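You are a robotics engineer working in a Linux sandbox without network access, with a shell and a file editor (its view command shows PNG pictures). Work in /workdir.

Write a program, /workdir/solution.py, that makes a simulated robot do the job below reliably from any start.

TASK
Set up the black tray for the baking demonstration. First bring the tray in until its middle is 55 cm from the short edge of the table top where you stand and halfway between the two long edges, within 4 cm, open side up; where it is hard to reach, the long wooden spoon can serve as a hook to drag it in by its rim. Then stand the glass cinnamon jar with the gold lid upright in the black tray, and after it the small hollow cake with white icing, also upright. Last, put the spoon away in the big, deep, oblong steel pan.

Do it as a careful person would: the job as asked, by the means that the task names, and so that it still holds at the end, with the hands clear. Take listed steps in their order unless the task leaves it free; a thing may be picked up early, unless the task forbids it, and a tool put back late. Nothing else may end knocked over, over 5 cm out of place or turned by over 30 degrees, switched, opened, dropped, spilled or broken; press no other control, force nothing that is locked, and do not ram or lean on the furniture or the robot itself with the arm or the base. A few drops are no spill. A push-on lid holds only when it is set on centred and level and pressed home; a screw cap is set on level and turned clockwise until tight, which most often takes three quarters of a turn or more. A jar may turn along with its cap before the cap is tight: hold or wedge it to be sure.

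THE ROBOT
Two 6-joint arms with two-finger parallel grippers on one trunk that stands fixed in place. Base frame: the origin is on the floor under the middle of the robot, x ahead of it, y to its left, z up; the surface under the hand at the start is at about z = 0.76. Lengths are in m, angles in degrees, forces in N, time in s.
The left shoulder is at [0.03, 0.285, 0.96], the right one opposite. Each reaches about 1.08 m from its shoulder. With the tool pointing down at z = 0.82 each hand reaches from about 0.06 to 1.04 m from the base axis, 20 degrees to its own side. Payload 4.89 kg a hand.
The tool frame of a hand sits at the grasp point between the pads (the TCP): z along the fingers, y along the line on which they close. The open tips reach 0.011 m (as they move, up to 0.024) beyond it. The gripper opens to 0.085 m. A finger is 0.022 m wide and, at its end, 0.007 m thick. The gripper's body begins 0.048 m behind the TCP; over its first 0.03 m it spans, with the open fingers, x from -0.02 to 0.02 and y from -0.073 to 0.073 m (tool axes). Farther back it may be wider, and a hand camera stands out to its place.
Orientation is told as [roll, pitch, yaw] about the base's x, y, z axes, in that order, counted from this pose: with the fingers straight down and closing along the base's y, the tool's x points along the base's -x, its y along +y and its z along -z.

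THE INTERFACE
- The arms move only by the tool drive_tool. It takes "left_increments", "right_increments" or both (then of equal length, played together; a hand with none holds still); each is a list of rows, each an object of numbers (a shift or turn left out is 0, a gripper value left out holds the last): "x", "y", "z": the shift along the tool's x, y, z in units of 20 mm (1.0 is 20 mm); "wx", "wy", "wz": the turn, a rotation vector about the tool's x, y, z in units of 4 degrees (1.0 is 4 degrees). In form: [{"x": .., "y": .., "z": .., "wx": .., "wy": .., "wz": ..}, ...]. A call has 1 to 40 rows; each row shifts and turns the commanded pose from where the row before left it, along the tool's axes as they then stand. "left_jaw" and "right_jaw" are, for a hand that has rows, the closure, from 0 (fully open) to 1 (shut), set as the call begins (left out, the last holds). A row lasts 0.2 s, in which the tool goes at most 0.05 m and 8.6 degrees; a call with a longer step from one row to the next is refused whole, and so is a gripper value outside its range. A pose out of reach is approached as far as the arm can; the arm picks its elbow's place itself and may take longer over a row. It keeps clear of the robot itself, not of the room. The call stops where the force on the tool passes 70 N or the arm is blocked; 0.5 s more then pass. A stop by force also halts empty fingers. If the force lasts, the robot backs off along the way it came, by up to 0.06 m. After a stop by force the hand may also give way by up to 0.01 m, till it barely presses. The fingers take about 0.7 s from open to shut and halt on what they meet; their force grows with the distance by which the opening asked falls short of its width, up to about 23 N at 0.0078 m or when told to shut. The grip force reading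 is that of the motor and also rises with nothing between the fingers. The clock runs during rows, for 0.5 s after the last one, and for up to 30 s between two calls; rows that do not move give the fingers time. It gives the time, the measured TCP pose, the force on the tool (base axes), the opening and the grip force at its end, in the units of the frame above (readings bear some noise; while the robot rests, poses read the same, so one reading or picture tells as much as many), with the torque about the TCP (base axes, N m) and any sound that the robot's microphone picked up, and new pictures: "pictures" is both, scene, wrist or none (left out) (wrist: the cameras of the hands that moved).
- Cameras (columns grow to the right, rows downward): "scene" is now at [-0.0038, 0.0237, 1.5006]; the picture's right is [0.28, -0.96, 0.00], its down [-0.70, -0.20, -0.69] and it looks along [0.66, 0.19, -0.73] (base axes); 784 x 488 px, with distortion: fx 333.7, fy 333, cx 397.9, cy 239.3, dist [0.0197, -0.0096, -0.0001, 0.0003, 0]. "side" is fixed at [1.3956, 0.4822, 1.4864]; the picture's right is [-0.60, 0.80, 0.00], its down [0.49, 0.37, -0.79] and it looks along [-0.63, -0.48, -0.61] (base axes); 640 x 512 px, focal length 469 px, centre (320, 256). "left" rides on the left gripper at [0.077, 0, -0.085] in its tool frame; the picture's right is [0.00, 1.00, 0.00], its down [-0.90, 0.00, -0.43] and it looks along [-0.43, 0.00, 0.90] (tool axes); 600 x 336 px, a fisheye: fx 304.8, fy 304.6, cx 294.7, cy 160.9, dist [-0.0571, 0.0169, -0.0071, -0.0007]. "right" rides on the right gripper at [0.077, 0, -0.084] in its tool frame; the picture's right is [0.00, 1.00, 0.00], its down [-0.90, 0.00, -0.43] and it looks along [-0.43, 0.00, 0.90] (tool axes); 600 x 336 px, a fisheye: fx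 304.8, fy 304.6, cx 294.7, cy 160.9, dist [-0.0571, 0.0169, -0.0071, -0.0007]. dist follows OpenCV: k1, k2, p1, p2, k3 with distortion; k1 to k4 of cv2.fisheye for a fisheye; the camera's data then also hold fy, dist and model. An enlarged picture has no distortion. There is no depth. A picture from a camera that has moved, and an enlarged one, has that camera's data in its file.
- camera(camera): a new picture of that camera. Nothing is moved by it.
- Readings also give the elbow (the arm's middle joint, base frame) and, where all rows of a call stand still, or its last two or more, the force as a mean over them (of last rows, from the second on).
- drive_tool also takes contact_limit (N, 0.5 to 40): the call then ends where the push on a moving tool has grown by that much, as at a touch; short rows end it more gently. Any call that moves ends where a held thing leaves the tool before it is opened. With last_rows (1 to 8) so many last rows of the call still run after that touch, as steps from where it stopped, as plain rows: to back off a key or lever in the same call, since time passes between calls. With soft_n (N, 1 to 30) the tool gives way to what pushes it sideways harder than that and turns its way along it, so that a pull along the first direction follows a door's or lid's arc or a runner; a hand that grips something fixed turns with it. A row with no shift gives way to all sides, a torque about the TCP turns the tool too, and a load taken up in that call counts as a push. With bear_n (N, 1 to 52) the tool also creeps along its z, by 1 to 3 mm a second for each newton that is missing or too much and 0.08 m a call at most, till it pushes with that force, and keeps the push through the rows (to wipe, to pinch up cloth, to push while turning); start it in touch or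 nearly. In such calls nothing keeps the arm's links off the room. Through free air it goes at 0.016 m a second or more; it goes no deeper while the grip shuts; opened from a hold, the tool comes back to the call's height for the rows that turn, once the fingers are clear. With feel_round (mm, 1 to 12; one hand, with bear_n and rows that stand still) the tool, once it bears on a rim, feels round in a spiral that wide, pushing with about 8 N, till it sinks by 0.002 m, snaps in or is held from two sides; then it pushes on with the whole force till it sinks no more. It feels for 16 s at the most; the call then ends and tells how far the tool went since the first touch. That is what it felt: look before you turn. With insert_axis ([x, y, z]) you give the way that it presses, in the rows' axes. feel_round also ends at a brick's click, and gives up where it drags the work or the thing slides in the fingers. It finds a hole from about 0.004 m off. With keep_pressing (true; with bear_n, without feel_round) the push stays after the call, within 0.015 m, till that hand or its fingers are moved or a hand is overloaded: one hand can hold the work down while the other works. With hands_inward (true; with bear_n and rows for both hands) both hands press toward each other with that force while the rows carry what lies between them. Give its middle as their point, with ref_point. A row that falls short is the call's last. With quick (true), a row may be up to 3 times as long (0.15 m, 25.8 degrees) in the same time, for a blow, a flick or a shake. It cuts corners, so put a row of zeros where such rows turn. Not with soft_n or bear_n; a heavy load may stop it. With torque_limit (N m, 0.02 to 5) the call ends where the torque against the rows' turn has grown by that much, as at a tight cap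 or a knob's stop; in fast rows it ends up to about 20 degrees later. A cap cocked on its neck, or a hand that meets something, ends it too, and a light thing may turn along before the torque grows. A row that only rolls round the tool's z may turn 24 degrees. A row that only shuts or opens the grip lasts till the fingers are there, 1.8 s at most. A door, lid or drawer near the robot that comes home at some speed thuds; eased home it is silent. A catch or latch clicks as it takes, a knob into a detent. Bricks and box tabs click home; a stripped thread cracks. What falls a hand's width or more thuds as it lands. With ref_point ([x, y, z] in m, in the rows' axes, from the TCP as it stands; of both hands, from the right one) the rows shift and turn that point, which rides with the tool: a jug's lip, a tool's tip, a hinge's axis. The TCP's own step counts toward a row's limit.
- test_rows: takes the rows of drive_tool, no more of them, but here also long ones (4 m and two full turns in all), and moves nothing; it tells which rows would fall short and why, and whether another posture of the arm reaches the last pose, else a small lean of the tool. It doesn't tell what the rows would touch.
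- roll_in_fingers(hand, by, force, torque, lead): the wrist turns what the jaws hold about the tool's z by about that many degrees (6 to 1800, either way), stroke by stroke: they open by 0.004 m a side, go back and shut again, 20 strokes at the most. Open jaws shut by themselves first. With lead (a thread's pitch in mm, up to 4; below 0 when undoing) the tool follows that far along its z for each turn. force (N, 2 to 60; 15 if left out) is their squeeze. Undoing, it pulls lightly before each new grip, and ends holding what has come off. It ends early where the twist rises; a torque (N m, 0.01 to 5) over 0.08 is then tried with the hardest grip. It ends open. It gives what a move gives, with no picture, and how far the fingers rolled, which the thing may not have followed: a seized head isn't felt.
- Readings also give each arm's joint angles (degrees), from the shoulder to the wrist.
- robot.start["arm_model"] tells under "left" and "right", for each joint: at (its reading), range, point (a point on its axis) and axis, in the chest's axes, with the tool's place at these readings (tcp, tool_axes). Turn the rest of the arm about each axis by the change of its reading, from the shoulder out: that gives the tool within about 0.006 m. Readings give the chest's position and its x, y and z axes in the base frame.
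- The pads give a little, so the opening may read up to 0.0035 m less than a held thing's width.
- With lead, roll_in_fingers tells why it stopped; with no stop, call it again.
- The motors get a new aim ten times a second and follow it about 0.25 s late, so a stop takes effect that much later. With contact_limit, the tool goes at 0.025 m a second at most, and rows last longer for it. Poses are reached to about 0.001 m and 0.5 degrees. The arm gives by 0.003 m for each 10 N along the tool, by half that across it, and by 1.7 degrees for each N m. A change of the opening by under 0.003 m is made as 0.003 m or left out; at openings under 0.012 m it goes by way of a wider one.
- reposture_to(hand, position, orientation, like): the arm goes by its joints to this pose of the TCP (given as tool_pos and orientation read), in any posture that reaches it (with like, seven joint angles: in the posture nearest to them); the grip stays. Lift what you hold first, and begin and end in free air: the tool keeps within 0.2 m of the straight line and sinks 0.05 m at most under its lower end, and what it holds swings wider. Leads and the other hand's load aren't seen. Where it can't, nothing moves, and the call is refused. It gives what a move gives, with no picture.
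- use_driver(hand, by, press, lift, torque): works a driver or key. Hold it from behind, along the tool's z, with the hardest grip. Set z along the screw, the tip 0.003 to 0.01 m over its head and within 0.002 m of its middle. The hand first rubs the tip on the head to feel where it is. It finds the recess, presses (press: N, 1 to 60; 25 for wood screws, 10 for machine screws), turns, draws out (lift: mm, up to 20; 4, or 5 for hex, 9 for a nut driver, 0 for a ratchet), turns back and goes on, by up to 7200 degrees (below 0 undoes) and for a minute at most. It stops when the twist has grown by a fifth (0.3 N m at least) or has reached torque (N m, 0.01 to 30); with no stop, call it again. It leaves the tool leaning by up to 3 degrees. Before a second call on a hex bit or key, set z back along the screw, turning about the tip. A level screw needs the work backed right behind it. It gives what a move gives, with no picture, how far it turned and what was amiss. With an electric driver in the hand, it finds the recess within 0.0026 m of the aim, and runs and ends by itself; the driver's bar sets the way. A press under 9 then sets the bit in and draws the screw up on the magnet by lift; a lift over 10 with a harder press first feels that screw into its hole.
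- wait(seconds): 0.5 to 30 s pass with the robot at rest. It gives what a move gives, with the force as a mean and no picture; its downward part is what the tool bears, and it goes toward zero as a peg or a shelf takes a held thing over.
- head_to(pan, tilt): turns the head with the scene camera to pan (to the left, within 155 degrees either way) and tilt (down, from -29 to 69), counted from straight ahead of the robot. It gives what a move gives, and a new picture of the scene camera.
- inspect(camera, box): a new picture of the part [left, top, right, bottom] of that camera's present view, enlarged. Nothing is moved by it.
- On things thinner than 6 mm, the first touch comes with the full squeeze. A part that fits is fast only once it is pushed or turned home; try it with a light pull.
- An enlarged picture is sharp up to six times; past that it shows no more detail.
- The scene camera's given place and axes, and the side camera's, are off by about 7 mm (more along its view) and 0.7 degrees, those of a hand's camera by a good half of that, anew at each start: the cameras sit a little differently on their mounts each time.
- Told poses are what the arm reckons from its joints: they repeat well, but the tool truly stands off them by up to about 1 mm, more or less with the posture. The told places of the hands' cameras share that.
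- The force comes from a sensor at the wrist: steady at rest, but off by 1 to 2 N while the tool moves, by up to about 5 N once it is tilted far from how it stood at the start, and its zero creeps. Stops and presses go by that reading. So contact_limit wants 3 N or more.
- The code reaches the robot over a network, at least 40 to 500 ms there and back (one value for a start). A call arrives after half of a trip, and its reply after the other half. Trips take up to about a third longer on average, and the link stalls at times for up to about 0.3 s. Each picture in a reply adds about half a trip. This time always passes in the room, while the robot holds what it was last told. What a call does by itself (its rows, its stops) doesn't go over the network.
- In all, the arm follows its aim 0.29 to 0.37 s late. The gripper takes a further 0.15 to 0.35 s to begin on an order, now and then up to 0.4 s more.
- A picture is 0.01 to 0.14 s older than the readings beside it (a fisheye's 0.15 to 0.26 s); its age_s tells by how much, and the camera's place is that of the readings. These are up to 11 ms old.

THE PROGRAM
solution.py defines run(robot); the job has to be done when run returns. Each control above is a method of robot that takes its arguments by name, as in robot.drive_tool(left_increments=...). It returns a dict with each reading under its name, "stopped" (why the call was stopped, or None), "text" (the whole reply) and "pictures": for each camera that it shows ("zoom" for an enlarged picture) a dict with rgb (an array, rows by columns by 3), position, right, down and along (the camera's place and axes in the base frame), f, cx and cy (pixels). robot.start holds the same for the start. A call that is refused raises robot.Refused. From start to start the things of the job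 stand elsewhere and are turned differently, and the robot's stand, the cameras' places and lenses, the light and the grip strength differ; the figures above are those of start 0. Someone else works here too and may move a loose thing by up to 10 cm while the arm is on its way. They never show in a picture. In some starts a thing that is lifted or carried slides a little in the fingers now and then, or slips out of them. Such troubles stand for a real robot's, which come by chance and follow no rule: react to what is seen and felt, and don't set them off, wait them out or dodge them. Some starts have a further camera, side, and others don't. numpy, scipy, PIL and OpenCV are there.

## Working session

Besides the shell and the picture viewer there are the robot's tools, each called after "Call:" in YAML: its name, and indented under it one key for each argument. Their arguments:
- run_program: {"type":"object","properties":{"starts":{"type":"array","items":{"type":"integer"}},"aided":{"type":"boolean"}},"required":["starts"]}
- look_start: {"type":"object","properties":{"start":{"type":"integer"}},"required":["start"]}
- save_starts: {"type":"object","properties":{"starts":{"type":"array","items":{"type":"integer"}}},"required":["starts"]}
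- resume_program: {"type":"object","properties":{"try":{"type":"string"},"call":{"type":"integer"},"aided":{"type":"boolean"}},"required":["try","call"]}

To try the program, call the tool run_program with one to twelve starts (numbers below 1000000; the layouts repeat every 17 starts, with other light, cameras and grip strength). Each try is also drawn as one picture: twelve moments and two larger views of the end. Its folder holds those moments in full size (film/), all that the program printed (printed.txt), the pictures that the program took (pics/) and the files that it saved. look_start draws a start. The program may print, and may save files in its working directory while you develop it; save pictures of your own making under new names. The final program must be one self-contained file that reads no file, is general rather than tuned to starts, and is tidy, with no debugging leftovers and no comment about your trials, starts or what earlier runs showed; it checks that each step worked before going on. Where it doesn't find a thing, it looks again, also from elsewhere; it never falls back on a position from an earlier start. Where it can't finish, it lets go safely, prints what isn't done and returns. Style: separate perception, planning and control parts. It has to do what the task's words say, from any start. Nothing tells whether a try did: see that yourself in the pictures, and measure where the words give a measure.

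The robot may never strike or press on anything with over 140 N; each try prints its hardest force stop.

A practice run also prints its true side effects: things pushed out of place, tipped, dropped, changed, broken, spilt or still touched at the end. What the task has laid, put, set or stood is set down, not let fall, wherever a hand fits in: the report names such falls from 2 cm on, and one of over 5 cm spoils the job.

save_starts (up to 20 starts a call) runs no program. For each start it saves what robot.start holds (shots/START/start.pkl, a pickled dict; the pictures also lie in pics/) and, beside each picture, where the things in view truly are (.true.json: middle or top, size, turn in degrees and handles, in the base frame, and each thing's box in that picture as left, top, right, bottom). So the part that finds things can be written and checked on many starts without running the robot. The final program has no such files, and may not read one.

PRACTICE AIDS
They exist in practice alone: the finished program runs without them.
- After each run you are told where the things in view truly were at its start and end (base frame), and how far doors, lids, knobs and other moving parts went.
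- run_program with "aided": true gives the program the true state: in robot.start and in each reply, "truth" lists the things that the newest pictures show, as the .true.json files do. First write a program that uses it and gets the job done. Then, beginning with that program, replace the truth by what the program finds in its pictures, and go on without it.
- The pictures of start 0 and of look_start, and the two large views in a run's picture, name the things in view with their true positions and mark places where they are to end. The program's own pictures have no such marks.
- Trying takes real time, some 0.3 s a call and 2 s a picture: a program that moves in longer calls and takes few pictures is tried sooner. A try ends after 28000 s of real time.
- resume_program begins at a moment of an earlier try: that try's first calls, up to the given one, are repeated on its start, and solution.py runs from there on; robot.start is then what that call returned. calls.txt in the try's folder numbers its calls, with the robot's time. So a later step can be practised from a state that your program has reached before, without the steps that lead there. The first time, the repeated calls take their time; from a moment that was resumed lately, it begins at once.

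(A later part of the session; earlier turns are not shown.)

View /tmp/a.png

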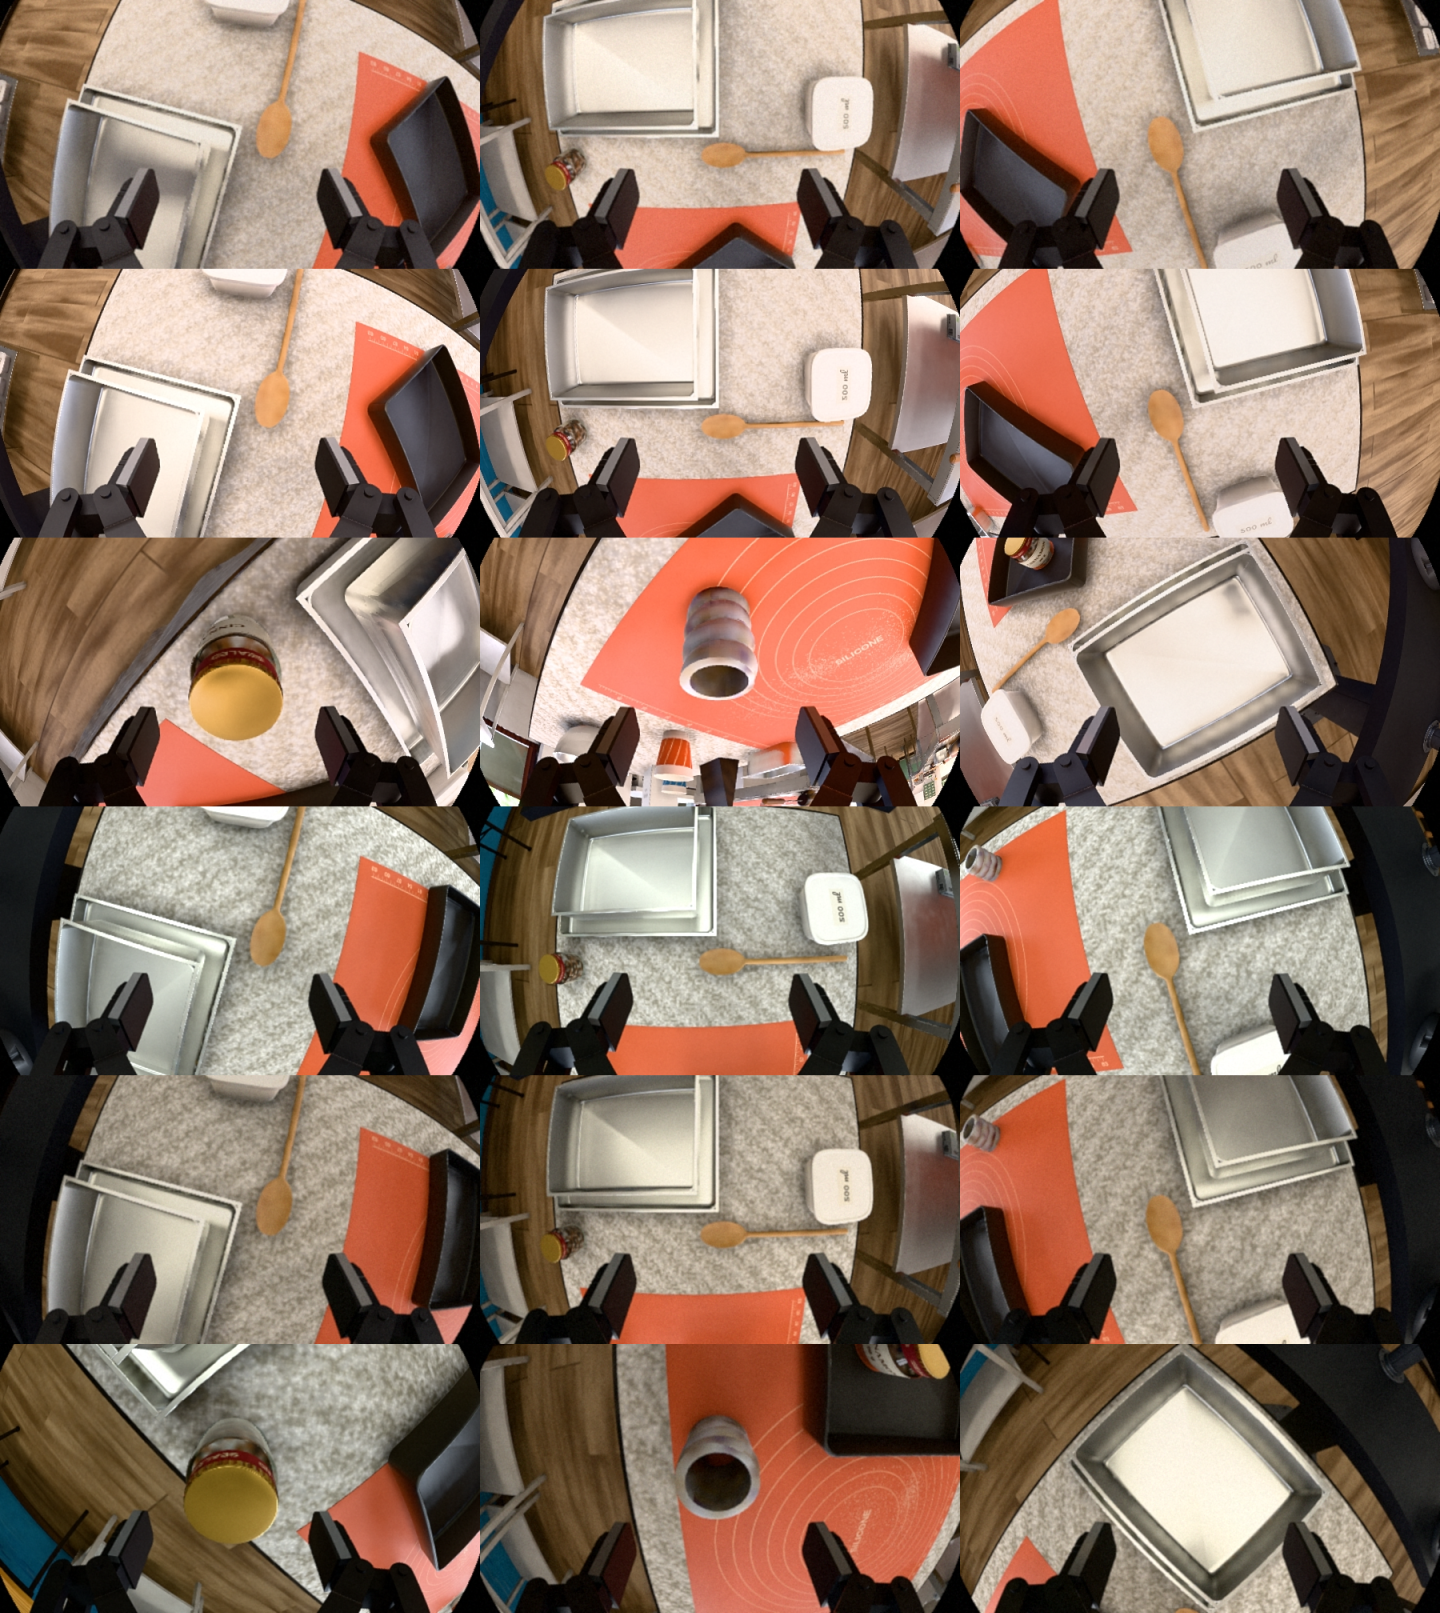

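```bash
cd /workdir && ls && ls dev runs && cat dev/base.py && cat dev/planning.py
```

```text
dev
geo.py
pics
runs
shots
solution.py
start0
util.py
dev:
aid0.py
base.py
control.py
ds.py
e1.py
e2.py
e3.py
e4.py
job0.py
planning.py
proxy.py
t_plan.py
xlib.py

runs:
002_start0
003_start0
004_start1
004_start3
004_start5
005_start0
005_start3
005_start5
006_start5
007_start3
008_start24
008_start25
008_start27
008_start29
008_start31
008_start33
"""Set up the black tray for the baking demonstration.

The tray is drawn in by its rim, the cinnamon jar and the iced cake are stood in it,
and the wooden spoon is laid in the deep steel pan.

Parts: geometry, perception (pictures to poses), planning (poses to paths),
control (paths to robot calls) and the job itself. Lengths are in m and angles in degrees.
A pose is a 4 x 4 matrix in the base frame.
"""
from collections import namedtuple
from itertools import product

import cv2
import numpy as np
from scipy.optimize import least_squares
from scipy.spatial.transform import Rotation

# ======================================================================================
# The things and their geometry
# ======================================================================================

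TABLE_Z = 0.76
TABLE_WIDTH = 0.66
TRAY_GOAL = 0.55            # from the near short edge, on the table's middle line
UP = np.array([0.0, 0.0, 1.0])

# Each thing is a rounded rectangle drawn up along its z; its origin is the middle of its foot.
# 'floor' is the height of the inner floor of a thing that is open at the top.
Shape = namedtuple("Shape", "length width height corner floor")
SHAPES = {
    "tray": Shape(0.300, 0.220, 0.060, 0.020, 0.004),
    "jar": Shape(0.064, 0.064, 0.095, 0.032, None),
    "cake": Shape(0.058, 0.058, 0.085, 0.029, None),
    "spoon": Shape(0.299, 0.048, 0.016, 0.020, None),     # its x points to the bowl
    "pan": Shape(0.259, 0.194, 0.104, 0.006, 0.007),
    "tub": Shape(0.130, 0.130, 0.069, 0.030, None),
}
WALL = 0.004


def make_pose(position, axes=np.eye(3)):
    position, axes = np.asarray(position, float), np.asarray(axes, float)
    pose = np.zeros(np.broadcast_shapes(position.shape[:-1], axes.shape[:-2]) + (4, 4))
    pose[..., :3, :3], pose[..., :3, 3], pose[..., 3, 3] = axes, position, 1.0
    return pose


def direction(heading):
    heading = np.radians(heading)
    return np.stack([np.cos(heading), np.sin(heading), np.zeros_like(heading)], -1)


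def level_pose(x, y, z=TABLE_Z, yaw=0.0):
    """The pose of something that stands upright."""
    yaw = np.asarray(yaw, float)
    ahead = direction(yaw)
    axes = np.stack([ahead, direction(yaw + 90), np.broadcast_to(UP, ahead.shape)], -1)
    return make_pose(np.stack(np.broadcast_arrays(x, y, z), -1), axes)


def tool_pose(position, heading, tilt):
    """Fingers closing level and across the heading, leaning towards it by tilt from straight down."""
    heading, tilt = np.broadcast_arrays(np.asarray(heading, float), np.radians(tilt))
    z = np.sin(tilt)[..., None] * direction(heading) - np.cos(tilt)[..., None] * UP
    y = direction(heading + 90)
    return make_pose(position, np.stack([np.cross(y, z), y, z], -1))


def inverse(pose):
    axes = np.swapaxes(pose[..., :3, :3], -1, -2)
    return make_pose(-np.einsum("...ij,...j->...i", axes, pose[..., :3, 3]), axes)


def apply(pose, points):
    """Points (..., n, 3) given in the pose's frame, in the base frame."""
    return np.asarray(points, float) @ np.swapaxes(pose[..., :3, :3], -1, -2) + pose[..., None, :3, 3]


def shifted(pose, shift):
    return make_pose(pose[..., :3, 3] + shift, pose[..., :3, :3])


def backed(pose, distance):
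    """A tool pose drawn back along its fingers."""
    return shifted(pose, -distance * pose[..., :3, 2])


def place_of(pose):
    return pose[..., :3, 3]


def middle_of(name, pose):
    return place_of(pose) + pose[..., :3, 2] * SHAPES[name].height / 2


def yaw_of(pose):
    return np.degrees(np.arctan2(pose[..., 1, 0], pose[..., 0, 0]))


def is_upright(pose):
    return pose[2, 2] > 0.95


def wrap(angle, period=360.0):
    return (angle + period / 2) % period - period / 2


def gap(a, b):
    """The level distance between two poses."""
    return float(np.linalg.norm(place_of(a)[:2] - place_of(b)[:2]))


def turn_between(a, b):
    """The rotation vector, in a's axes and in radians, that turns pose a into pose b."""
    return Rotation.from_matrix(a[:3, :3].T @ b[:3, :3]).as_rotvec()


def between(a, b, fractions):
    """Poses on the straight way from a to b."""
    fractions = np.asarray(fractions, float)[:, None]
    turns = Rotation.from_rotvec(fractions * turn_between(a, b)).as_matrix()
    return make_pose(place_of(a) + fractions * (place_of(b) - place_of(a)), a[:3, :3] @ turns)


def grid(*axes):
    """All combinations of the given values, as one flat array per axis."""
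    return [a.ravel() for a in np.meshgrid(*axes, indexing="ij")]


def outline_distance(shape, xy):
    """Signed distance of points from a shape's outline, seen along its z."""
    q = np.abs(xy) - np.array([shape.length, shape.width]) / 2 + shape.corner
    return np.linalg.norm(np.maximum(q, 0), axis=-1) + np.minimum(q.max(-1), 0) - shape.corner


def outline(shape, z, spacing=0.01, inset=0.0):
    """Points round a shape's outline at a height, and their outward normals, in its own frame."""
    half = np.array([shape.length, shape.width]) / 2 - shape.corner
    radius = shape.corner - inset
    corners = [half * signs for signs in ((1, 1), (-1, 1), (-1, -1), (1, -1))]
    centres, headings = [], []
    for k, corner in enumerate(corners):
        n = max(1, round(abs(radius) * np.pi / 2 / spacing))
        centres += [corner] * n
        headings += list(90 * k + 90 * (np.arange(n) + 0.5) / n)
        side = corners[(k + 1) % 4] - corner
        n = round(np.linalg.norm(side) / spacing)
        centres += [corner + side * (i + 0.5) / n for i in range(n)]
        headings += [90 * k + 90] * n
    normals = direction(np.array(headings, float))
    return np.column_stack([centres, np.full(len(centres), z)]) + radius * normals, normals


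# ======================================================================================
# Planning
# ======================================================================================

OPEN = 0.085                # the widest opening of the fingers
PINCH_OPENING = 0.044       # the opening with which a rim or a handle is approached
APPROACH = 0.10             # how far back from a grip the hand waits and looks
CAMERA_IN_TOOL = np.array([0.077, 0.0, -0.085])
CAMERA_LOOKS = np.array([-0.43, 0.0, 0.903])
LEAST_ROOM = 0.004          # no plan passes closer than this to anything
AMPLE_ROOM = 0.03


def hand_spheres(opening):
    """Spheres (x, y, z, radius in the tool frame) that cover wrist, gripper and hand camera."""
    spheres = [(0, 0, z, 0.047) for z in (-0.27, -0.23, -0.19, -0.15)]
    spheres += [(0, 0, -0.118, 0.042), (0, 0, -0.09, 0.036), (0, 0, -0.068, 0.02)]
    spheres += [(0.08, 0, -0.095, 0.028), (0.05, 0, -0.115, 0.025)]
    for side in (-1, 1):
        pad = opening / 2 + 0.005
        spheres += [(0, side * pad, z, 0.009) for z in (0.008, -0.008)]
        spheres += [(0, side * (pad + 0.007), -0.026, 0.012), (0, side * (0.024 + 0.3 * opening), -0.046, 0.016),
                    (0, side * (0.04 + 0.18 * opening), -0.066, 0.02), (0, side * 0.035, -0.088, 0.024)]
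    return np.array(spheres)


def cover_points(name):
    """Points on a thing's surface, in its own frame, for keeping it clear of others."""
    shape = SHAPES[name]
    return np.vstack([outline(shape, z, 0.02)[0] for z in (0.0, shape.height / 2, shape.height)])


def distance_to(name, pose, points):
    """Signed distance of points from a thing; an open thing counts with its walls only."""
    shape = SHAPES[name]
    local = (points - place_of(pose)) @ pose[:3, :3]
    across = outline_distance(shape, local[..., :2])
    if shape.floor:
        across = np.abs(across + WALL / 2) - WALL / 2
    along = np.abs(local[..., 2] - shape.height / 2) - shape.height / 2
    return np.hypot(np.maximum(across, 0), np.maximum(along, 0)) + np.minimum(np.maximum(across, along), 0)


def room_from(things, points, radii=0.0):
    """The least free room between spheres (..., n, 3) and the given things."""
    room = np.full(points.shape[:-2], np.inf)
    for name, pose in things.items():
        room = np.minimum(room, (distance_to(name, pose, points) - radii).min(-1))
    return room


def without(things, *names):
    return {name: pose for name, pose in things.items() if name not in names}


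class Arm:
    """Kinematics of one arm. The left one is worked out as the mirror image of a right one."""

    JOINTS = [0, 1, 3, 4, 5, 6]     # those of the seven readings that move

    def __init__(self, side, start):
        model = start["arm_model"][side]
        self.side = side
        self.mirror = np.array([1.0, -1.0 if side == "left" else 1.0, 1.0])
        points = (np.array(model["point"]) + start["chest position"]) * self.mirror
        tcp = (np.array(model["tcp"]) + start["chest position"]) * self.mirror
        across = direction(model["at"][0] + 90.0)
        in_plane = points - np.outer(points @ across, across)
        self.base = points[0]
        self.upper = np.linalg.norm(in_plane[3] - in_plane[1])
        self.fore = np.linalg.norm(in_plane[4] - in_plane[3])
        self.wrist = abs((points[6] - points[5]) @ (np.array(model["axis"][5]) * self.mirror))
        self.upper_offset = (points[1] - self.base) @ across
        self.wrist_offset = (points[5] - self.base) @ across
        self.hand = (tcp - points[5]) @ (np.array(model["tool_axes"][2]) * self.mirror)
        self.limits = np.array(model["range"])[self.JOINTS] + [8.0, -8.0]
        self.limits[2, 0] = 6.0             # the elbow may come nearly straight
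        self.limits[4] = 25.0, 155.0        # away from the wrist's singular postures

    def _links(self, joints):
        """Sideways axis, elbow, end of the forearm and wrist axis (mirrored frame)."""
        q = np.radians(joints)
        ahead, across = direction(joints[..., 0]), direction(joints[..., 0] + 90)

        def leaning(angle):
            return np.sin(angle)[..., None] * ahead + np.cos(angle)[..., None] * UP

        elbow = self.base + self.upper * leaning(q[..., 1])
        forearm_end = elbow + self.fore * leaning(q[..., 1] + q[..., 2])
        return across, elbow, forearm_end, leaning(q[..., 1] + q[..., 2] - q[..., 3] + np.pi / 2)

    def pose_at(self, joints):
        across, _, forearm_end, axis = self._links(joints)
        swing, roll = np.radians(joints[..., 4:5] - 90), np.radians(joints[..., 5:6])
        z = np.cos(swing) * np.cross(across, axis) - np.sin(swing) * across
        x = -np.cos(roll) * axis - np.sin(roll) * np.cross(z, axis)
        tcp = forearm_end + self.wrist_offset * across + self.wrist * axis + self.hand * z
        x, z = x * self.mirror, z * self.mirror
        return make_pose(tcp * self.mirror, np.stack([x, np.cross(z, x), z], -1))

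    def joints_for(self, poses):
        """Joint angles with the elbow up; a pose out of reach gets a straight elbow, beyond its limit."""
        x, z = poses[..., :3, 0] * self.mirror, poses[..., :3, 2] * self.mirror
        centre = place_of(poses) * self.mirror - self.hand * z - self.base
        radius = np.maximum(np.hypot(centre[..., 0], centre[..., 1]), self.wrist_offset)
        heading = np.degrees(np.arctan2(centre[..., 1], centre[..., 0]) - np.arcsin(self.wrist_offset / radius))
        ahead, across = direction(heading), direction(heading + 90)
        swing = -np.arcsin(np.clip((z * across).sum(-1), -1, 1))
        lean = np.arctan2((z * ahead).sum(-1), -z[..., 2])
        axis = np.cos(lean)[..., None] * ahead + np.sin(lean)[..., None] * UP
        end = centre - self.wrist * axis
        out, up = (end * ahead).sum(-1), end[..., 2]
        cosine = (out ** 2 + up ** 2 - self.upper ** 2 - self.fore ** 2) / (2 * self.upper * self.fore)
        elbow = np.arccos(np.clip(cosine, -1, 1))
        shoulder = np.arctan2(out, up) - np.arctan2(self.fore * np.sin(elbow), self.upper + self.fore * np.cos(elbow))
        roll = np.arctan2(-(x * np.cross(z, axis)).sum(-1), -(x * axis).sum(-1))
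        angles = np.degrees([shoulder, elbow, shoulder + elbow + lean, swing + np.pi / 2, roll])
        return np.stack([heading, *angles], -1)

    def spheres(self, joints, poses, opening):
        """Centres and radii of spheres that cover the arm from the elbow on."""
        across, elbow, end, axis = self._links(joints)
        links = [(elbow + k * self.upper_offset * across, 0.065) for k in (0.0, 0.5, 1.0)]
        links += [(elbow + k * (end - elbow), 0.05) for k in np.linspace(0.15, 1.0, 8)]
        links += [(end + k * self.wrist_offset * across, 0.05) for k in (-0.15, 0.35, 0.7)]
        links += [(end + self.wrist_offset * across + k * axis, 0.05) for k in (-0.025, 0.02, 0.06)]
        hand = hand_spheres(opening)
        centres = np.stack([centre for centre, _ in links], -2) * self.mirror
        return (np.concatenate([centres, apply(poses, hand[:, :3])], -2),
                np.concatenate([[radius for _, radius in links], hand[:, 3]]))

    def merit(self, paths, things, opening):
        """How good each path (..., steps, 4, 4) is: 0 at best, minus infinity where it can't be done."""
        joints = self.joints_for(paths)
        slack = np.minimum(joints - self.limits[:, 0], self.limits[:, 1] - joints).min(-2)
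        jump = np.abs(np.diff(joints, axis=-2)).max((-1, -2), initial=0.0)
        possible = (slack.min(-1) > 0) & (jump < 60)
        merit = np.full(possible.shape, -np.inf)
        centres, radii = self.spheres(joints[possible], paths[possible], opening)
        bulky = radii > 0.01                # the finger tips alone may come down to the table
        over_table = (centres[..., bulky, 2] - radii[bulky]).min(-1) - TABLE_Z
        room = np.minimum(room_from(things, centres, radii), over_table).min(-1)
        cramped = np.maximum(1 - room / AMPLE_ROOM, 0) ** 2
        strained = (np.maximum(1 - slack[possible] / [10, 10, 20, 10, 15, 10], 0) ** 2).sum(-1)
        merit[possible] = np.where(room > LEAST_ROOM, -3 * cramped - strained, -np.inf)
        return merit

    def rest_pose(self):
        """High at the arm's own side, out of the head camera's view of the table."""
        return self.pose_at(np.array([-28.0, -15.0, 100.0, 85.0, 90.0, 0.0]))

    def free_way(self, start, goal, things, opening):
        """Legs (arrays of poses) through free air, even in the joints; by a raised posture if need be."""
        first, last = self.joints_for(start), self.joints_for(goal)

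        def raised(joints):
            return np.array([joints[0], min(joints[1], 15.0), 85.0, min(joints[1], 15.0) + 85.0, 90.0, joints[5]])

        def leg(a, b):
            return a + np.linspace(0, 1, 41)[:, None] * (b - a)

        def room(joints):
            centres, radii = self.spheres(joints, self.pose_at(joints), opening)
            over_table = (centres[..., 2] - radii).min(-1) - TABLE_Z
            return np.minimum(room_from(things, centres, radii), over_table)

        wanted = min(AMPLE_ROOM, room(np.array([first, last])).min() - 0.002)
        ways = [[leg(first, last)], [leg(first, raised(first)), leg(raised(first), last)],
                [leg(first, raised(last)), leg(raised(last), last)],
                [leg(first, raised(first)), leg(raised(first), raised(last)), leg(raised(last), last)]]
        way = max(ways, key=lambda legs: min(wanted, *(room(joints).min() for joints in legs)))
        return [self.pose_at(joints) for joints in way]


def approach_path(grips):
    """Poses from the waiting place in to each grip."""
    return np.stack([backed(grips, d) for d in np.linspace(APPROACH, 0, 5)], -3)


def turned_about(pose, pivot, shift, angle, fractions):
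    """The path of a pose that is turned about an upright axis through pivot while it is shifted."""
    fractions = np.asarray(fractions, float)
    moved = pivot + fractions[:, None] * shift
    return level_pose(*moved.T, fractions * angle) @ shifted(pose, -pivot)


def plan_view(arm, target, things, now, distance=0.30, heading=None):
    """A tool pose from which the hand camera looks down on a point; returns (merit, pose)."""
    headings, tilts, ranges = grid(np.arange(-180, 180, 15.0), np.arange(-60, 31, 10.0),
                                   distance * np.array([0.85, 1.0, 1.2]))
    poses = tool_pose(np.zeros(3), headings, tilts)
    looks = poses[:, :3, :3] @ CAMERA_LOOKS
    poses = shifted(poses, target - ranges[:, None] * looks - poses[:, :3, :3] @ CAMERA_IN_TOOL)
    slant = np.degrees(np.arccos(-looks[:, 2]))
    merit = arm.merit(poses[:, None], things, OPEN) - (slant / 30) ** 2 - 3 * np.abs(ranges / distance - 1)
    merit -= np.abs(arm.joints_for(poses) - arm.joints_for(now)).max(-1) / 300
    if heading is not None:
        merit -= np.abs(wrap(headings - heading)) / 20
    best = np.argmax(merit)
    return merit[best], poses[best]


Plan = namedtuple("Plan", "merit side grip target")     # target: where the thing is to end


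def best_of(plans):
    return max((plan for plan in plans if plan and np.isfinite(plan.merit)),
               key=lambda plan: plan.merit, default=None)


def drag_path(tool, tray, target, steps=9):
    """The tool's path that slides the tray to the target pose."""
    return turned_about(tool, place_of(tray), place_of(target) - place_of(tray),
                        wrap(yaw_of(target) - yaw_of(tray)), np.linspace(0, 1, steps))


def rim_grips(tray):
    """Pinches of the tray's wall, and what each one costs."""
    shape = SHAPES["tray"]
    walls, along, flips, tilts = grid(np.arange(4), [-0.7, -0.35, 0.0, 0.35, 0.7], [0, 180],
                                      [-50.0, -35.0, -18.0, 0.0, 18.0, 35.0])
    out = np.where(walls % 2, shape.width, shape.length) / 2 - WALL / 2
    along = along * np.where(walls % 2, shape.length, shape.width) / 2
    places = direction(90.0 * walls) * out[:, None] + direction(90.0 * walls + 90) * along[:, None]
    places[:, 2] = shape.height - 0.02 + np.abs(tilts) / 4000
    return tray @ tool_pose(places, 90.0 * walls + 90 + flips, tilts), np.abs(tilts) / 40 + np.abs(along) * 12


def plan_drag(arm, things, goal, passengers=()):
    """Where to pinch the tray and how it is to stand at the goal point."""
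    tray, others = things["tray"], without(things, "tray", *passengers)
    grips, cost = rim_grips(tray)
    reach = arm.merit(approach_path(grips), things, PINCH_OPENING) - cost
    plans = []
    for turn in (0, -15, 15, -30, 30, -45, 45):
        target = level_pose(goal[0], goal[1], tray[2, 3], yaw_of(tray) + turn)
        room = room_from(others, apply(drag_path(tray, tray, target)[1:], cover_points("tray")))
        if room.min() < min(LEAST_ROOM, room_from(others, apply(tray, cover_points("tray")))):
            continue
        paths = drag_path(np.eye(4), tray, target) @ grips[:, None]
        paths = np.concatenate([paths, backed(paths[:, -1:], 0.06)], 1)
        merit = reach + arm.merit(paths, others, PINCH_OPENING) - abs(turn) / 30
        merit -= 3 * max(1 - room[-1] / 0.05, 0) ** 2 + 3 * max(1 - room.min() / AMPLE_ROOM, 0) ** 2
        best = np.argmax(merit)
        plans.append(Plan(merit[best], arm.side, grips[best], target))
    return best_of(plans)


def body_grips(name, pose):
    """Grips across a jar or cake that stands or lies, and what each one costs."""
    height = SHAPES[name].height
    if is_upright(pose):
        headings, tilts, short = grid(np.arange(-180, 180, 10.0), [-66, -58, -50, -40, -28, -15, 0, 15, 28],
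                                      [0.0, 0.008])
        places = place_of(pose) + (height - 0.028) * UP
        places = places - (short * np.sign(tilts))[:, None] * direction(headings)
        return tool_pose(places, headings, tilts), np.abs(tilts) / 50 + short * 150
    to_foot = np.degrees(np.arctan2(-pose[1, 2], -pose[0, 2]))
    flips, tilts = grid([1, -1], [25.0, 35.0, 45.0, 55.0])
    place = place_of(pose) + pose[:3, 2] * height * 0.62 + 0.003 * UP
    return tool_pose(place, to_foot + 90 * (1 - flips), tilts * flips), np.abs(tilts - 40) / 30


def spoon_grips(spoon):
    """Pinches of the handle near the spoon's balance point, with the hand camera towards the bowl."""
    along, tilts = grid([-0.03, -0.01, 0.012, 0.03], [-30.0, -15.0, 0.0, 15.0])
    grips = tool_pose(along[:, None] * direction(0.0), 180.0, tilts)
    lowest = 0.024 * np.cos(np.radians(tilts)) + 0.011 * np.abs(np.sin(np.radians(tilts)))
    return spoon @ shifted(grips, (lowest + 0.0015)[:, None] * UP), np.abs(tilts) / 15 + np.abs(along - 0.012) * 20


def tray_spots(tray):
    """Upright poses on the tray's floor, well away from its walls, and what each one costs."""
    x, y, yaws = grid([-0.08, -0.06, 0.06, 0.08], [-0.035, 0.0, 0.035], np.arange(-180, 180, 15.0))
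    return tray @ level_pose(x, y, SHAPES["tray"].floor, yaws), np.abs(y) * 8 + (np.abs(x) - 0.06) * 10


def pan_spots(pan):
    """The spoon fits flat in the pan only from corner to corner."""
    yaws = np.array([35.5, -35.5, 144.5, -144.5])
    return pan @ level_pose(0.0, 0.0, SHAPES["pan"].floor, yaws), np.zeros(len(yaws))


def carry_legs(name, start, target, things):
    """A thing's way up, across and down: three arrays of its poses, no higher than they need be."""
    centre = make_pose([0, 0, SHAPES[name].height / 2])
    points = cover_points(name)
    for lift in np.arange(0.085, 0.17, 0.02):
        level = TABLE_Z + lift + SHAPES[name].height / 2
        a, b = (shifted(pose @ centre, (level - middle_of(name, pose)[2]) * UP) for pose in (start, target))
        across = between(a, b, np.linspace(0, 1, 17)) @ inverse(centre)
        if room_from(things, apply(across, points)).min() > 0.02:
            break
    steps = np.linspace(0, 1, 5)
    return between(start, across[0], steps), across, between(across[-1], target, steps)


def plan_set_down(arm, name, held, tool, spots, things, opening):
    """The best spot for a thing whose pose in the tool frame is held; returns (merit, spot)."""
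    poses, cost = spots
    others, to_tool = without(things, name), inverse(held)
    tools = poses @ to_tool
    descents = np.stack([shifted(tools, rise * UP) for rise in (0.09, 0.06, 0.03, 0.0)], 1)
    merit = arm.merit(descents, others, opening) - cost
    if name != "spoon":
        room = room_from(others, apply(poses, cover_points(name)))
        merit -= np.where(room > 0.012, 3 * np.maximum(1 - room / 0.04, 0) ** 2, np.inf)
    merit -= np.abs(arm.joints_for(tools) - arm.joints_for(tool)).max(-1) / 150
    best = -np.inf, None
    for i in np.argsort(-merit)[:6]:
        if merit[i] > best[0]:
            path = np.concatenate(carry_legs(name, tool @ held, poses[i], others)) @ to_tool
            total = merit[i] + arm.merit(path[None], others, opening)[0] / 2
            best = max(best, (total, poses[i]), key=lambda pair: pair[0])
    return best


def plan_transfer(arm, name, things, spots):
    """How to grip a thing so that it can be set down at one of the spots."""
    pose = things[name]
    grips, cost = spoon_grips(pose) if name == "spoon" else body_grips(name, pose)
    opening = PINCH_OPENING if name == "spoon" else OPEN
    merit = arm.merit(approach_path(grips), without(things, name), opening) - cost
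    merit -= np.abs(arm.joints_for(grips)[:, 5]) / 400
    best, tried = None, {}
    for i in np.argsort(-merit):
        if not merit[i] > (best.merit + 0.3 if best else -np.inf):
            break
        kind = round(grips[i, 2, 0], 2), arm.joints_for(grips[i])[5] > 0
        tried[kind] = tried.get(kind, 0) + 1
        if tried[kind] <= 3:
            after, spot = plan_set_down(arm, name, inverse(grips[i]) @ pose, grips[i], spots, things, opening)
            best = best_of([best, Plan(merit[i] + after, arm.side, grips[i], spot)])
    return best
```

```bash
cd /workdir && cat dev/control.py dev/proxy.py dev/job0.py dev/ds.py geo.py util.py
```

```text
# ======================================================================================
# Control
# ======================================================================================

FINGERS_DOWN = np.diag([-1.0, 1.0, -1.0])
ROW_SHIFT, ROW_TURN, ROW_TIME, MOST_ROWS = 0.02, 4.0, 0.2, 40
BRISK, STEADY, GENTLE, CREEP = 0.20, 0.12, 0.025, 0.008     # speeds in m/s


class Trouble(Exception):
    """Something went otherwise than planned; the step may be tried again."""


class Hand:
    """One arm with its gripper and camera."""

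    def __init__(self, robot, side):
        self.robot, self.side = robot, side
        self.arm = Arm(side, robot.start)
        self.reading = robot.start

    @property
    def pose(self):
        turn = Rotation.from_euler("xyz", self.reading[self.side + "_orientation"], degrees=True)
        return make_pose(self.reading[self.side + "_tool_pos"], turn.as_matrix() @ FINGERS_DOWN)

    @property
    def opening(self):
        return self.reading[self.side + "_gripper_width"]

    @property
    def squeeze(self):
        return self.reading[self.side + "_grasp_force"]

    def _drive(self, rows, opening=None, **options):
        if opening is not None:
            options[self.side + "_jaw"] = float(np.clip(1 - opening / OPEN, 0, 1))
        self.reading = self.robot.drive_tool(**{self.side + "_increments": rows}, **options)
        return self.reading["stopped"]

    def _rows(self, path, speed):
        """Rows that run from the present pose along the path, easing in and out."""
        path = np.concatenate([self.pose[None], path])
        turn_speed = np.radians(38.0 if speed >= BRISK else 28.0)
        times = [max(np.linalg.norm(place_of(b) - place_of(a)) / speed,
                     np.linalg.norm(turn_between(a, b)) / turn_speed, 1e-6) for a, b in zip(path, path[1:])]
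        times = np.concatenate([[0], np.cumsum(times)])
        shares = np.concatenate([[0.5], np.ones(int(times[-1] / ROW_TIME)), [0.5]])
        rows, last = [], path[0]
        for index in np.interp(np.cumsum(shares) / shares.sum() * times[-1], times, np.arange(len(path))):
            i = min(int(index), len(path) - 2)
            pose = between(path[i], path[i + 1], [index - i])[0]
            shift = last[:3, :3].T @ (place_of(pose) - place_of(last)) / ROW_SHIFT
            turn = np.degrees(turn_between(last, pose)) / ROW_TURN
            rows.append(dict(zip(("x", "y", "z", "wx", "wy", "wz"), map(float, (*shift, *turn)))))
            last = pose
        return rows

    def follow(self, path, speed=STEADY, opening=None, **options):
        """Moves through the poses; returns why the robot stopped early, or None."""
        rows = self._rows(np.reshape(path, (-1, 4, 4)), speed)
        for first in range(0, len(rows), MOST_ROWS):
            stopped = self._drive(rows[first:first + MOST_ROWS], opening, **options)
            if stopped:
                return stopped
        return None

    def go(self, path, speed=STEADY, opening=None):
        """A move that is expected to meet nothing."""
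        stopped = self.follow(path, speed, opening)
        miss = np.linalg.norm(place_of(self.pose) - place_of(np.reshape(path, (-1, 4, 4))[-1]))
        if stopped or miss > 0.015:
            raise Trouble(f"the {self.side} hand didn't get there: {stopped or 'out of reach'}")

    def feel(self, goal, speed=GENTLE, force=4.0):
        """Moves towards the goal till it touches something; returns the way that is left."""
        self.follow(goal, speed, contact_limit=force)
        return np.linalg.norm(place_of(self.pose) - place_of(goal))

    def travel(self, goal, things, opening=None):
        for leg in self.arm.free_way(self.pose, goal, things, max(self.opening, opening or 0)):
            self.go(leg, BRISK, opening)

    def set_opening(self, opening):
        if self._drive([{}], opening):      # a light touch can end the call before the fingers are there
            self._drive([{}], opening)

    def squeeze_softly(self, width):
        """Shuts by small steps on something soft, to a hold well below the force that dents it."""
        for squash in (-0.006, 0.001, 0.0045, 0.008):
            self.set_opening(width - squash)

    def take_picture(self):
        self._drive([{}], pictures="wrist")
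        return self.reading["pictures"][self.side]


class Proxy:
    """Development only: logs every call."""
    def __init__(s,robot):
        s._r=robot; s.start=robot.start; s.Refused=robot.Refused; s.f=open('log.txt','w'); s.n=0; s.last=robot.start
    def __getattr__(s,name):
        fn=getattr(s._r,name)
        def call(**k):
            rep=fn(**k); s.n+=1; s.last=rep
            side='left' if 'left_increments' in k else 'right' if 'right_increments' in k else None
            args={a:(len(b) if 'incr' in a else round(b,3) if isinstance(b,float) else b) for a,b in k.items()}
            txt=f"  [{s.n}] {name} {args} t={rep.get('t')}"
            if side: txt+=f" p={rep[side+'_tool_pos']} w={rep[side+'_gripper_width']} g={rep[side+'_grasp_force']} F={rep[side+'_force']}"
            if rep.get('stopped'): txt+=' STOP '+rep['stopped'][:90]
            extra=[l for l in rep['text'].split('\n') if not l.startswith(('left','right','t:','chest','head','stopped')) and name=='drive_tool']
            print(txt.replace("_increments","").replace("'",""),*extra,file=s.f,flush=True)
            return rep
        return call
import pickle
np.set_printoptions(suppress=True,precision=4,linewidth=200)
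NAMES={'black tray':'tray','sealed cinnamon jar':'jar','mini iced cake':'cake','wooden spoon':'spoon','deep steel pan':'pan','lidded tub':'tub'}
class Aid:
    def __init__(s,robot):
        s.robot=robot; s.T={}; s.things={}; s.data=[]; s.hands={k:Hand(robot,k) for k in ('left','right')}; s.note(robot.start)
        tb=s.T['skirted table top']; yaw=wrap(tb['yaw']+180); o=np.array(tb['top'])-direction(yaw)*0.898
        s.table=level_pose(o[0],o[1],0.76,yaw)
    def note(s,rep,tag=''):
        for t in rep.get('truth') or []:
            old=s.T.get(t['name'])
            if old and 'centre' in t and np.linalg.norm(np.array(old['centre'])-t['centre'])>0.003 and t['name'] in NAMES: print('      truth',tag,NAMES[t['name']],old['centre'],'->',t['centre'],'yaw',old['yaw'],t['yaw'],'tilt',t['tilt'])
            s.T[t['name']]=t
            if t['name'] in NAMES:
                n=NAMES[t['name']]; s.things[n]=level_pose(t['centre'][0],t['centre'][1],0.76 if n in('pan','tub') else t['centre'][2]-SHAPES[n].height/2,t['yaw'])
    def rec(s,tag,cam,rep):
        s.note(rep,tag); rep['pictures'][cam]=dict(rep['pictures'][cam])
        s.data.append(dict(tag=tag,cam=cam,pic=rep['pictures'][cam],truth=dict(s.T),seen=[t['name'] for t in rep.get('truth') or []],hands={k:(h.pose,h.opening) for k,h in s.hands.items()}))
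    def pic(s,h,tag):
        h.take_picture(); s.rec(tag,h.side,h.reading); print(tag,h.side,'t',h.reading['t'],'w',h.opening,'g',h.squeeze,'F',h.reading[h.side+'_force'])
    def head(s,tag): s.rec(tag,'scene',s.robot.camera(camera='scene'))
    def rest(s,h):
        if gap(h.pose,h.arm.rest_pose())>0.01: h.travel(h.arm.rest_pose(),s.things,OPEN)
    def use(s,side):
        s.rest(s.hands['left' if side=='right' else 'right']); return s.hands[side]
    def view(s,name,dist,side=None):
        tg=middle_of(name,s.things[name])
        m,P,side=max(((*plan_view(h.arm,tg,s.things,h.pose,dist),k) for k,h in s.hands.items() if side in(None,k)),key=lambda r:r[0])
        h=s.use(side); h.travel(P,s.things,OPEN); s.pic(h,'view '+name)
    def run(s):
        for h in s.hands.values(): s.rest(h)
        s.rec('head0','scene',s.robot.head_to(pan=0,tilt=50))
        aim=apply(s.table,[[0.45,0,0]])[0]
        s.rec('head1','scene',s.robot.head_to(pan=float(np.degrees(np.arctan2(aim[1],aim[0]))),tilt=float(np.degrees(np.arctan2(0.74,np.hypot(*aim[:2]))))))
        for side in ('left','right'):
            h=s.use(side); tg=apply(s.table,[[0.28,0.03,0]])[0]
            for dh,dist in ((-75,0.36),(0,0.45),(75,0.36)):
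                m,P=plan_view(h.arm,tg,s.things,h.pose,dist,yaw_of(s.table)+dh)
                h.travel(P,s.things,OPEN); s.pic(h,'survey')
        goal=apply(s.table,[[0.55,0,0]])[0]
        s.view('tray',0.36)
        for k in range(3):
            p=best_of(plan_drag(h.arm,s.things,goal) for h in s.hands.values()); h=s.use(p.side); t0=s.things['tray']
            h.travel(backed(p.grip,APPROACH),s.things,PINCH_OPENING); s.pic(h,'pre tray')
            if gap(t0,s.things['tray'])>0.005: continue
            h.go(backed(p.grip,0.055)); s.pic(h,'near tray')
            if gap(t0,s.things['tray'])>0.005: h.go(backed(p.grip,APPROACH)); continue
            print('left',h.feel(p.grip,force=6)); h.set_opening(0); s.pic(h,'grip tray')
            path=drag_path(h.pose,t0,p.target)
            print(h.follow(np.concatenate([shifted(path,0.003*UP),path[-1:]]),0.06)); s.pic(h,'dragged tray')
            h.set_opening(PINCH_OPENING); h.go(backed(h.pose,0.06)); break
        s.view('tray',0.36)
        for n in ('jar','cake','spoon'):
            op=PINCH_OPENING if n=='spoon' else OPEN
            if n=='spoon': s.view('pan',0.33); s.view('spoon',0.3)
            for k in range(4):
                spots=lambda: pan_spots(s.things['pan']) if n=='spoon' else tray_spots(s.things['tray'])
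                p=best_of(plan_transfer(h.arm,n,s.things,spots()) for h in s.hands.values())
                if p is None: print('NO PLAN',n); break
                h=s.use(p.side); t0=s.things[n]
                h.travel(backed(p.grip,APPROACH),s.things,op); s.pic(h,'pre '+n)
                if gap(t0,s.things[n])>0.005: continue
                h.go(backed(p.grip,0.055)); s.pic(h,'near '+n)
                if gap(t0,s.things[n])>0.005: h.go(backed(p.grip,APPROACH)); continue
                print('left',h.feel(p.grip)); s.pic(h,'at '+n)
                if gap(t0,s.things[n])>0.005: h.go(backed(p.grip,APPROACH)); continue
                h.squeeze_softly(0.058) if n=='cake' else h.set_opening(0)
                s.pic(h,'grip '+n)
                held=inverse(h.pose)@t0
                up,across,down=[l@inverse(held) for l in carry_legs(n,t0,p.target,without(s.things,n))]
                def leg(path):
                    for k in range(4):
                        i=np.argmin(np.linalg.norm(place_of(path)-place_of(h.pose),axis=1))
                        st=h.follow(path[min(i+1,len(path)-1):])
                        if st: s.pic(h,'stop '+n); h._drive([{}]*4)
                        if h.opening<0.005 or h.squeeze<1.0: return 'lost'
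                        if not st: return None
                st=leg(up); print('up',st); s.pic(h,'lifted '+n)
                if not st: st=leg(across); print('across',st); s.pic(h,'over '+n); s.head('over '+n)
                if st:
                    s.robot.wait(seconds=2); s.pic(h,'lost '+n); h.set_opening(op); s.rest(h); s.head('lost '+n); s.view(n,0.3)
                    if s.T[[k for k in NAMES if NAMES[k]==n][0]]['tilt']>20 and n!='spoon': print('LYING',n); break
                    continue
                print('left',h.feel(shifted(down[-1],0.015*UP))); print('left',h.feel(shifted(down[-1],-0.003*UP),CREEP,3.0)); s.pic(h,'down '+n)
                h.set_opening(op if n!='spoon' else 0.03); h.go(shifted(h.pose,0.02*UP)); h.go(backed(h.pose,0.08 if n!='spoon' else 0.13)); s.pic(h,'placed '+n); break
        for h in s.hands.values(): s.rest(h)
        s.head('end'); s.view('tray',0.36)
def run(robot):
    robot=Proxy(robot)
    import builtins,functools
    globals()['print']=functools.partial(builtins.print,file=robot.f,flush=True)
    a=Aid(robot)
    try: a.run()
    finally: pickle.dump(dict(table=a.table,data=a.data,start={k:v for k,v in robot.start.items() if k!='pictures'}),open('data.pkl','wb'))
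import pickle,glob,cv2,numpy as np
def runs(pat='0*'):
    for f in sorted(glob.glob(f'/workdir/runs/{pat}/data.pkl')):
        yield f.split('/')[-2],pickle.load(open(f,'rb'))
def sheet(ims,cols,path='/tmp/a.png',scale=1):
    h=max(i.shape[0] for i in ims); w=max(i.shape[1] for i in ims)
    ims=[np.pad(i,((0,h-i.shape[0]),(0,w-i.shape[1]),(0,0))) for i in ims]
    while len(ims)%cols: ims.append(np.zeros_like(ims[0]))
    g=np.vstack([np.hstack(ims[i:i+cols]) for i in range(0,len(ims),cols)])
    if scale!=1: g=cv2.resize(g,None,fx=scale,fy=scale,interpolation=cv2.INTER_AREA)
    cv2.imwrite(path,g[:,:,::-1])
import numpy as np, cv2
def cam_R(p): return np.array([p['right'],p['down'],p['along']],float)
def project(p,X):
    X=np.asarray(X,float); c=(X-np.asarray(p['position']))@cam_R(p).T
    x,y=c[...,0]/c[...,2],c[...,1]/c[...,2]
    m=p.get('model'); k=p.get('dist')
    if m=='fisheye':
        r=np.hypot(x,y)+1e-12; t=np.arctan(r); s=t*(1+k[0]*t**2+k[1]*t**4+k[2]*t**6+k[3]*t**8)/r; x,y=x*s,y*s
    elif m=='radial':
        r2=x*x+y*y; s=1+k[0]*r2+k[1]*r2**2+k[4]*r2**3
        x,y=x*s+2*k[2]*x*y+k[3]*(r2+2*x*x),y*s+k[2]*(r2+2*y*y)+2*k[3]*x*y
    return np.stack([p['f']*x+p['cx'],p.get('fy',p['f'])*y+p['cy']],-1)
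def ortho(p,z,x0,x1,y0,y1,res=0.002):
    xs=np.arange(x1,x0,-res); ys=np.arange(y1,y0,-res)
    G=np.stack([*np.meshgrid(xs,ys,indexing='ij'),np.full((len(xs),len(ys)),z)],-1)
    uv=project(p,G).astype(np.float32)
    return cv2.remap(p['rgb'],uv[...,0],uv[...,1],cv2.INTER_CUBIC)
import json,glob,pickle,numpy as np
def load(s):
    d=pickle.load(open(f'/workdir/shots/{s}/start.pkl','rb'))
    things={}
    for f in glob.glob(f'/workdir/shots/{s}/pics/*.true.json'):
        for t in json.load(open(f))['things']:
            things[t['name']]=t
    return d,things
```

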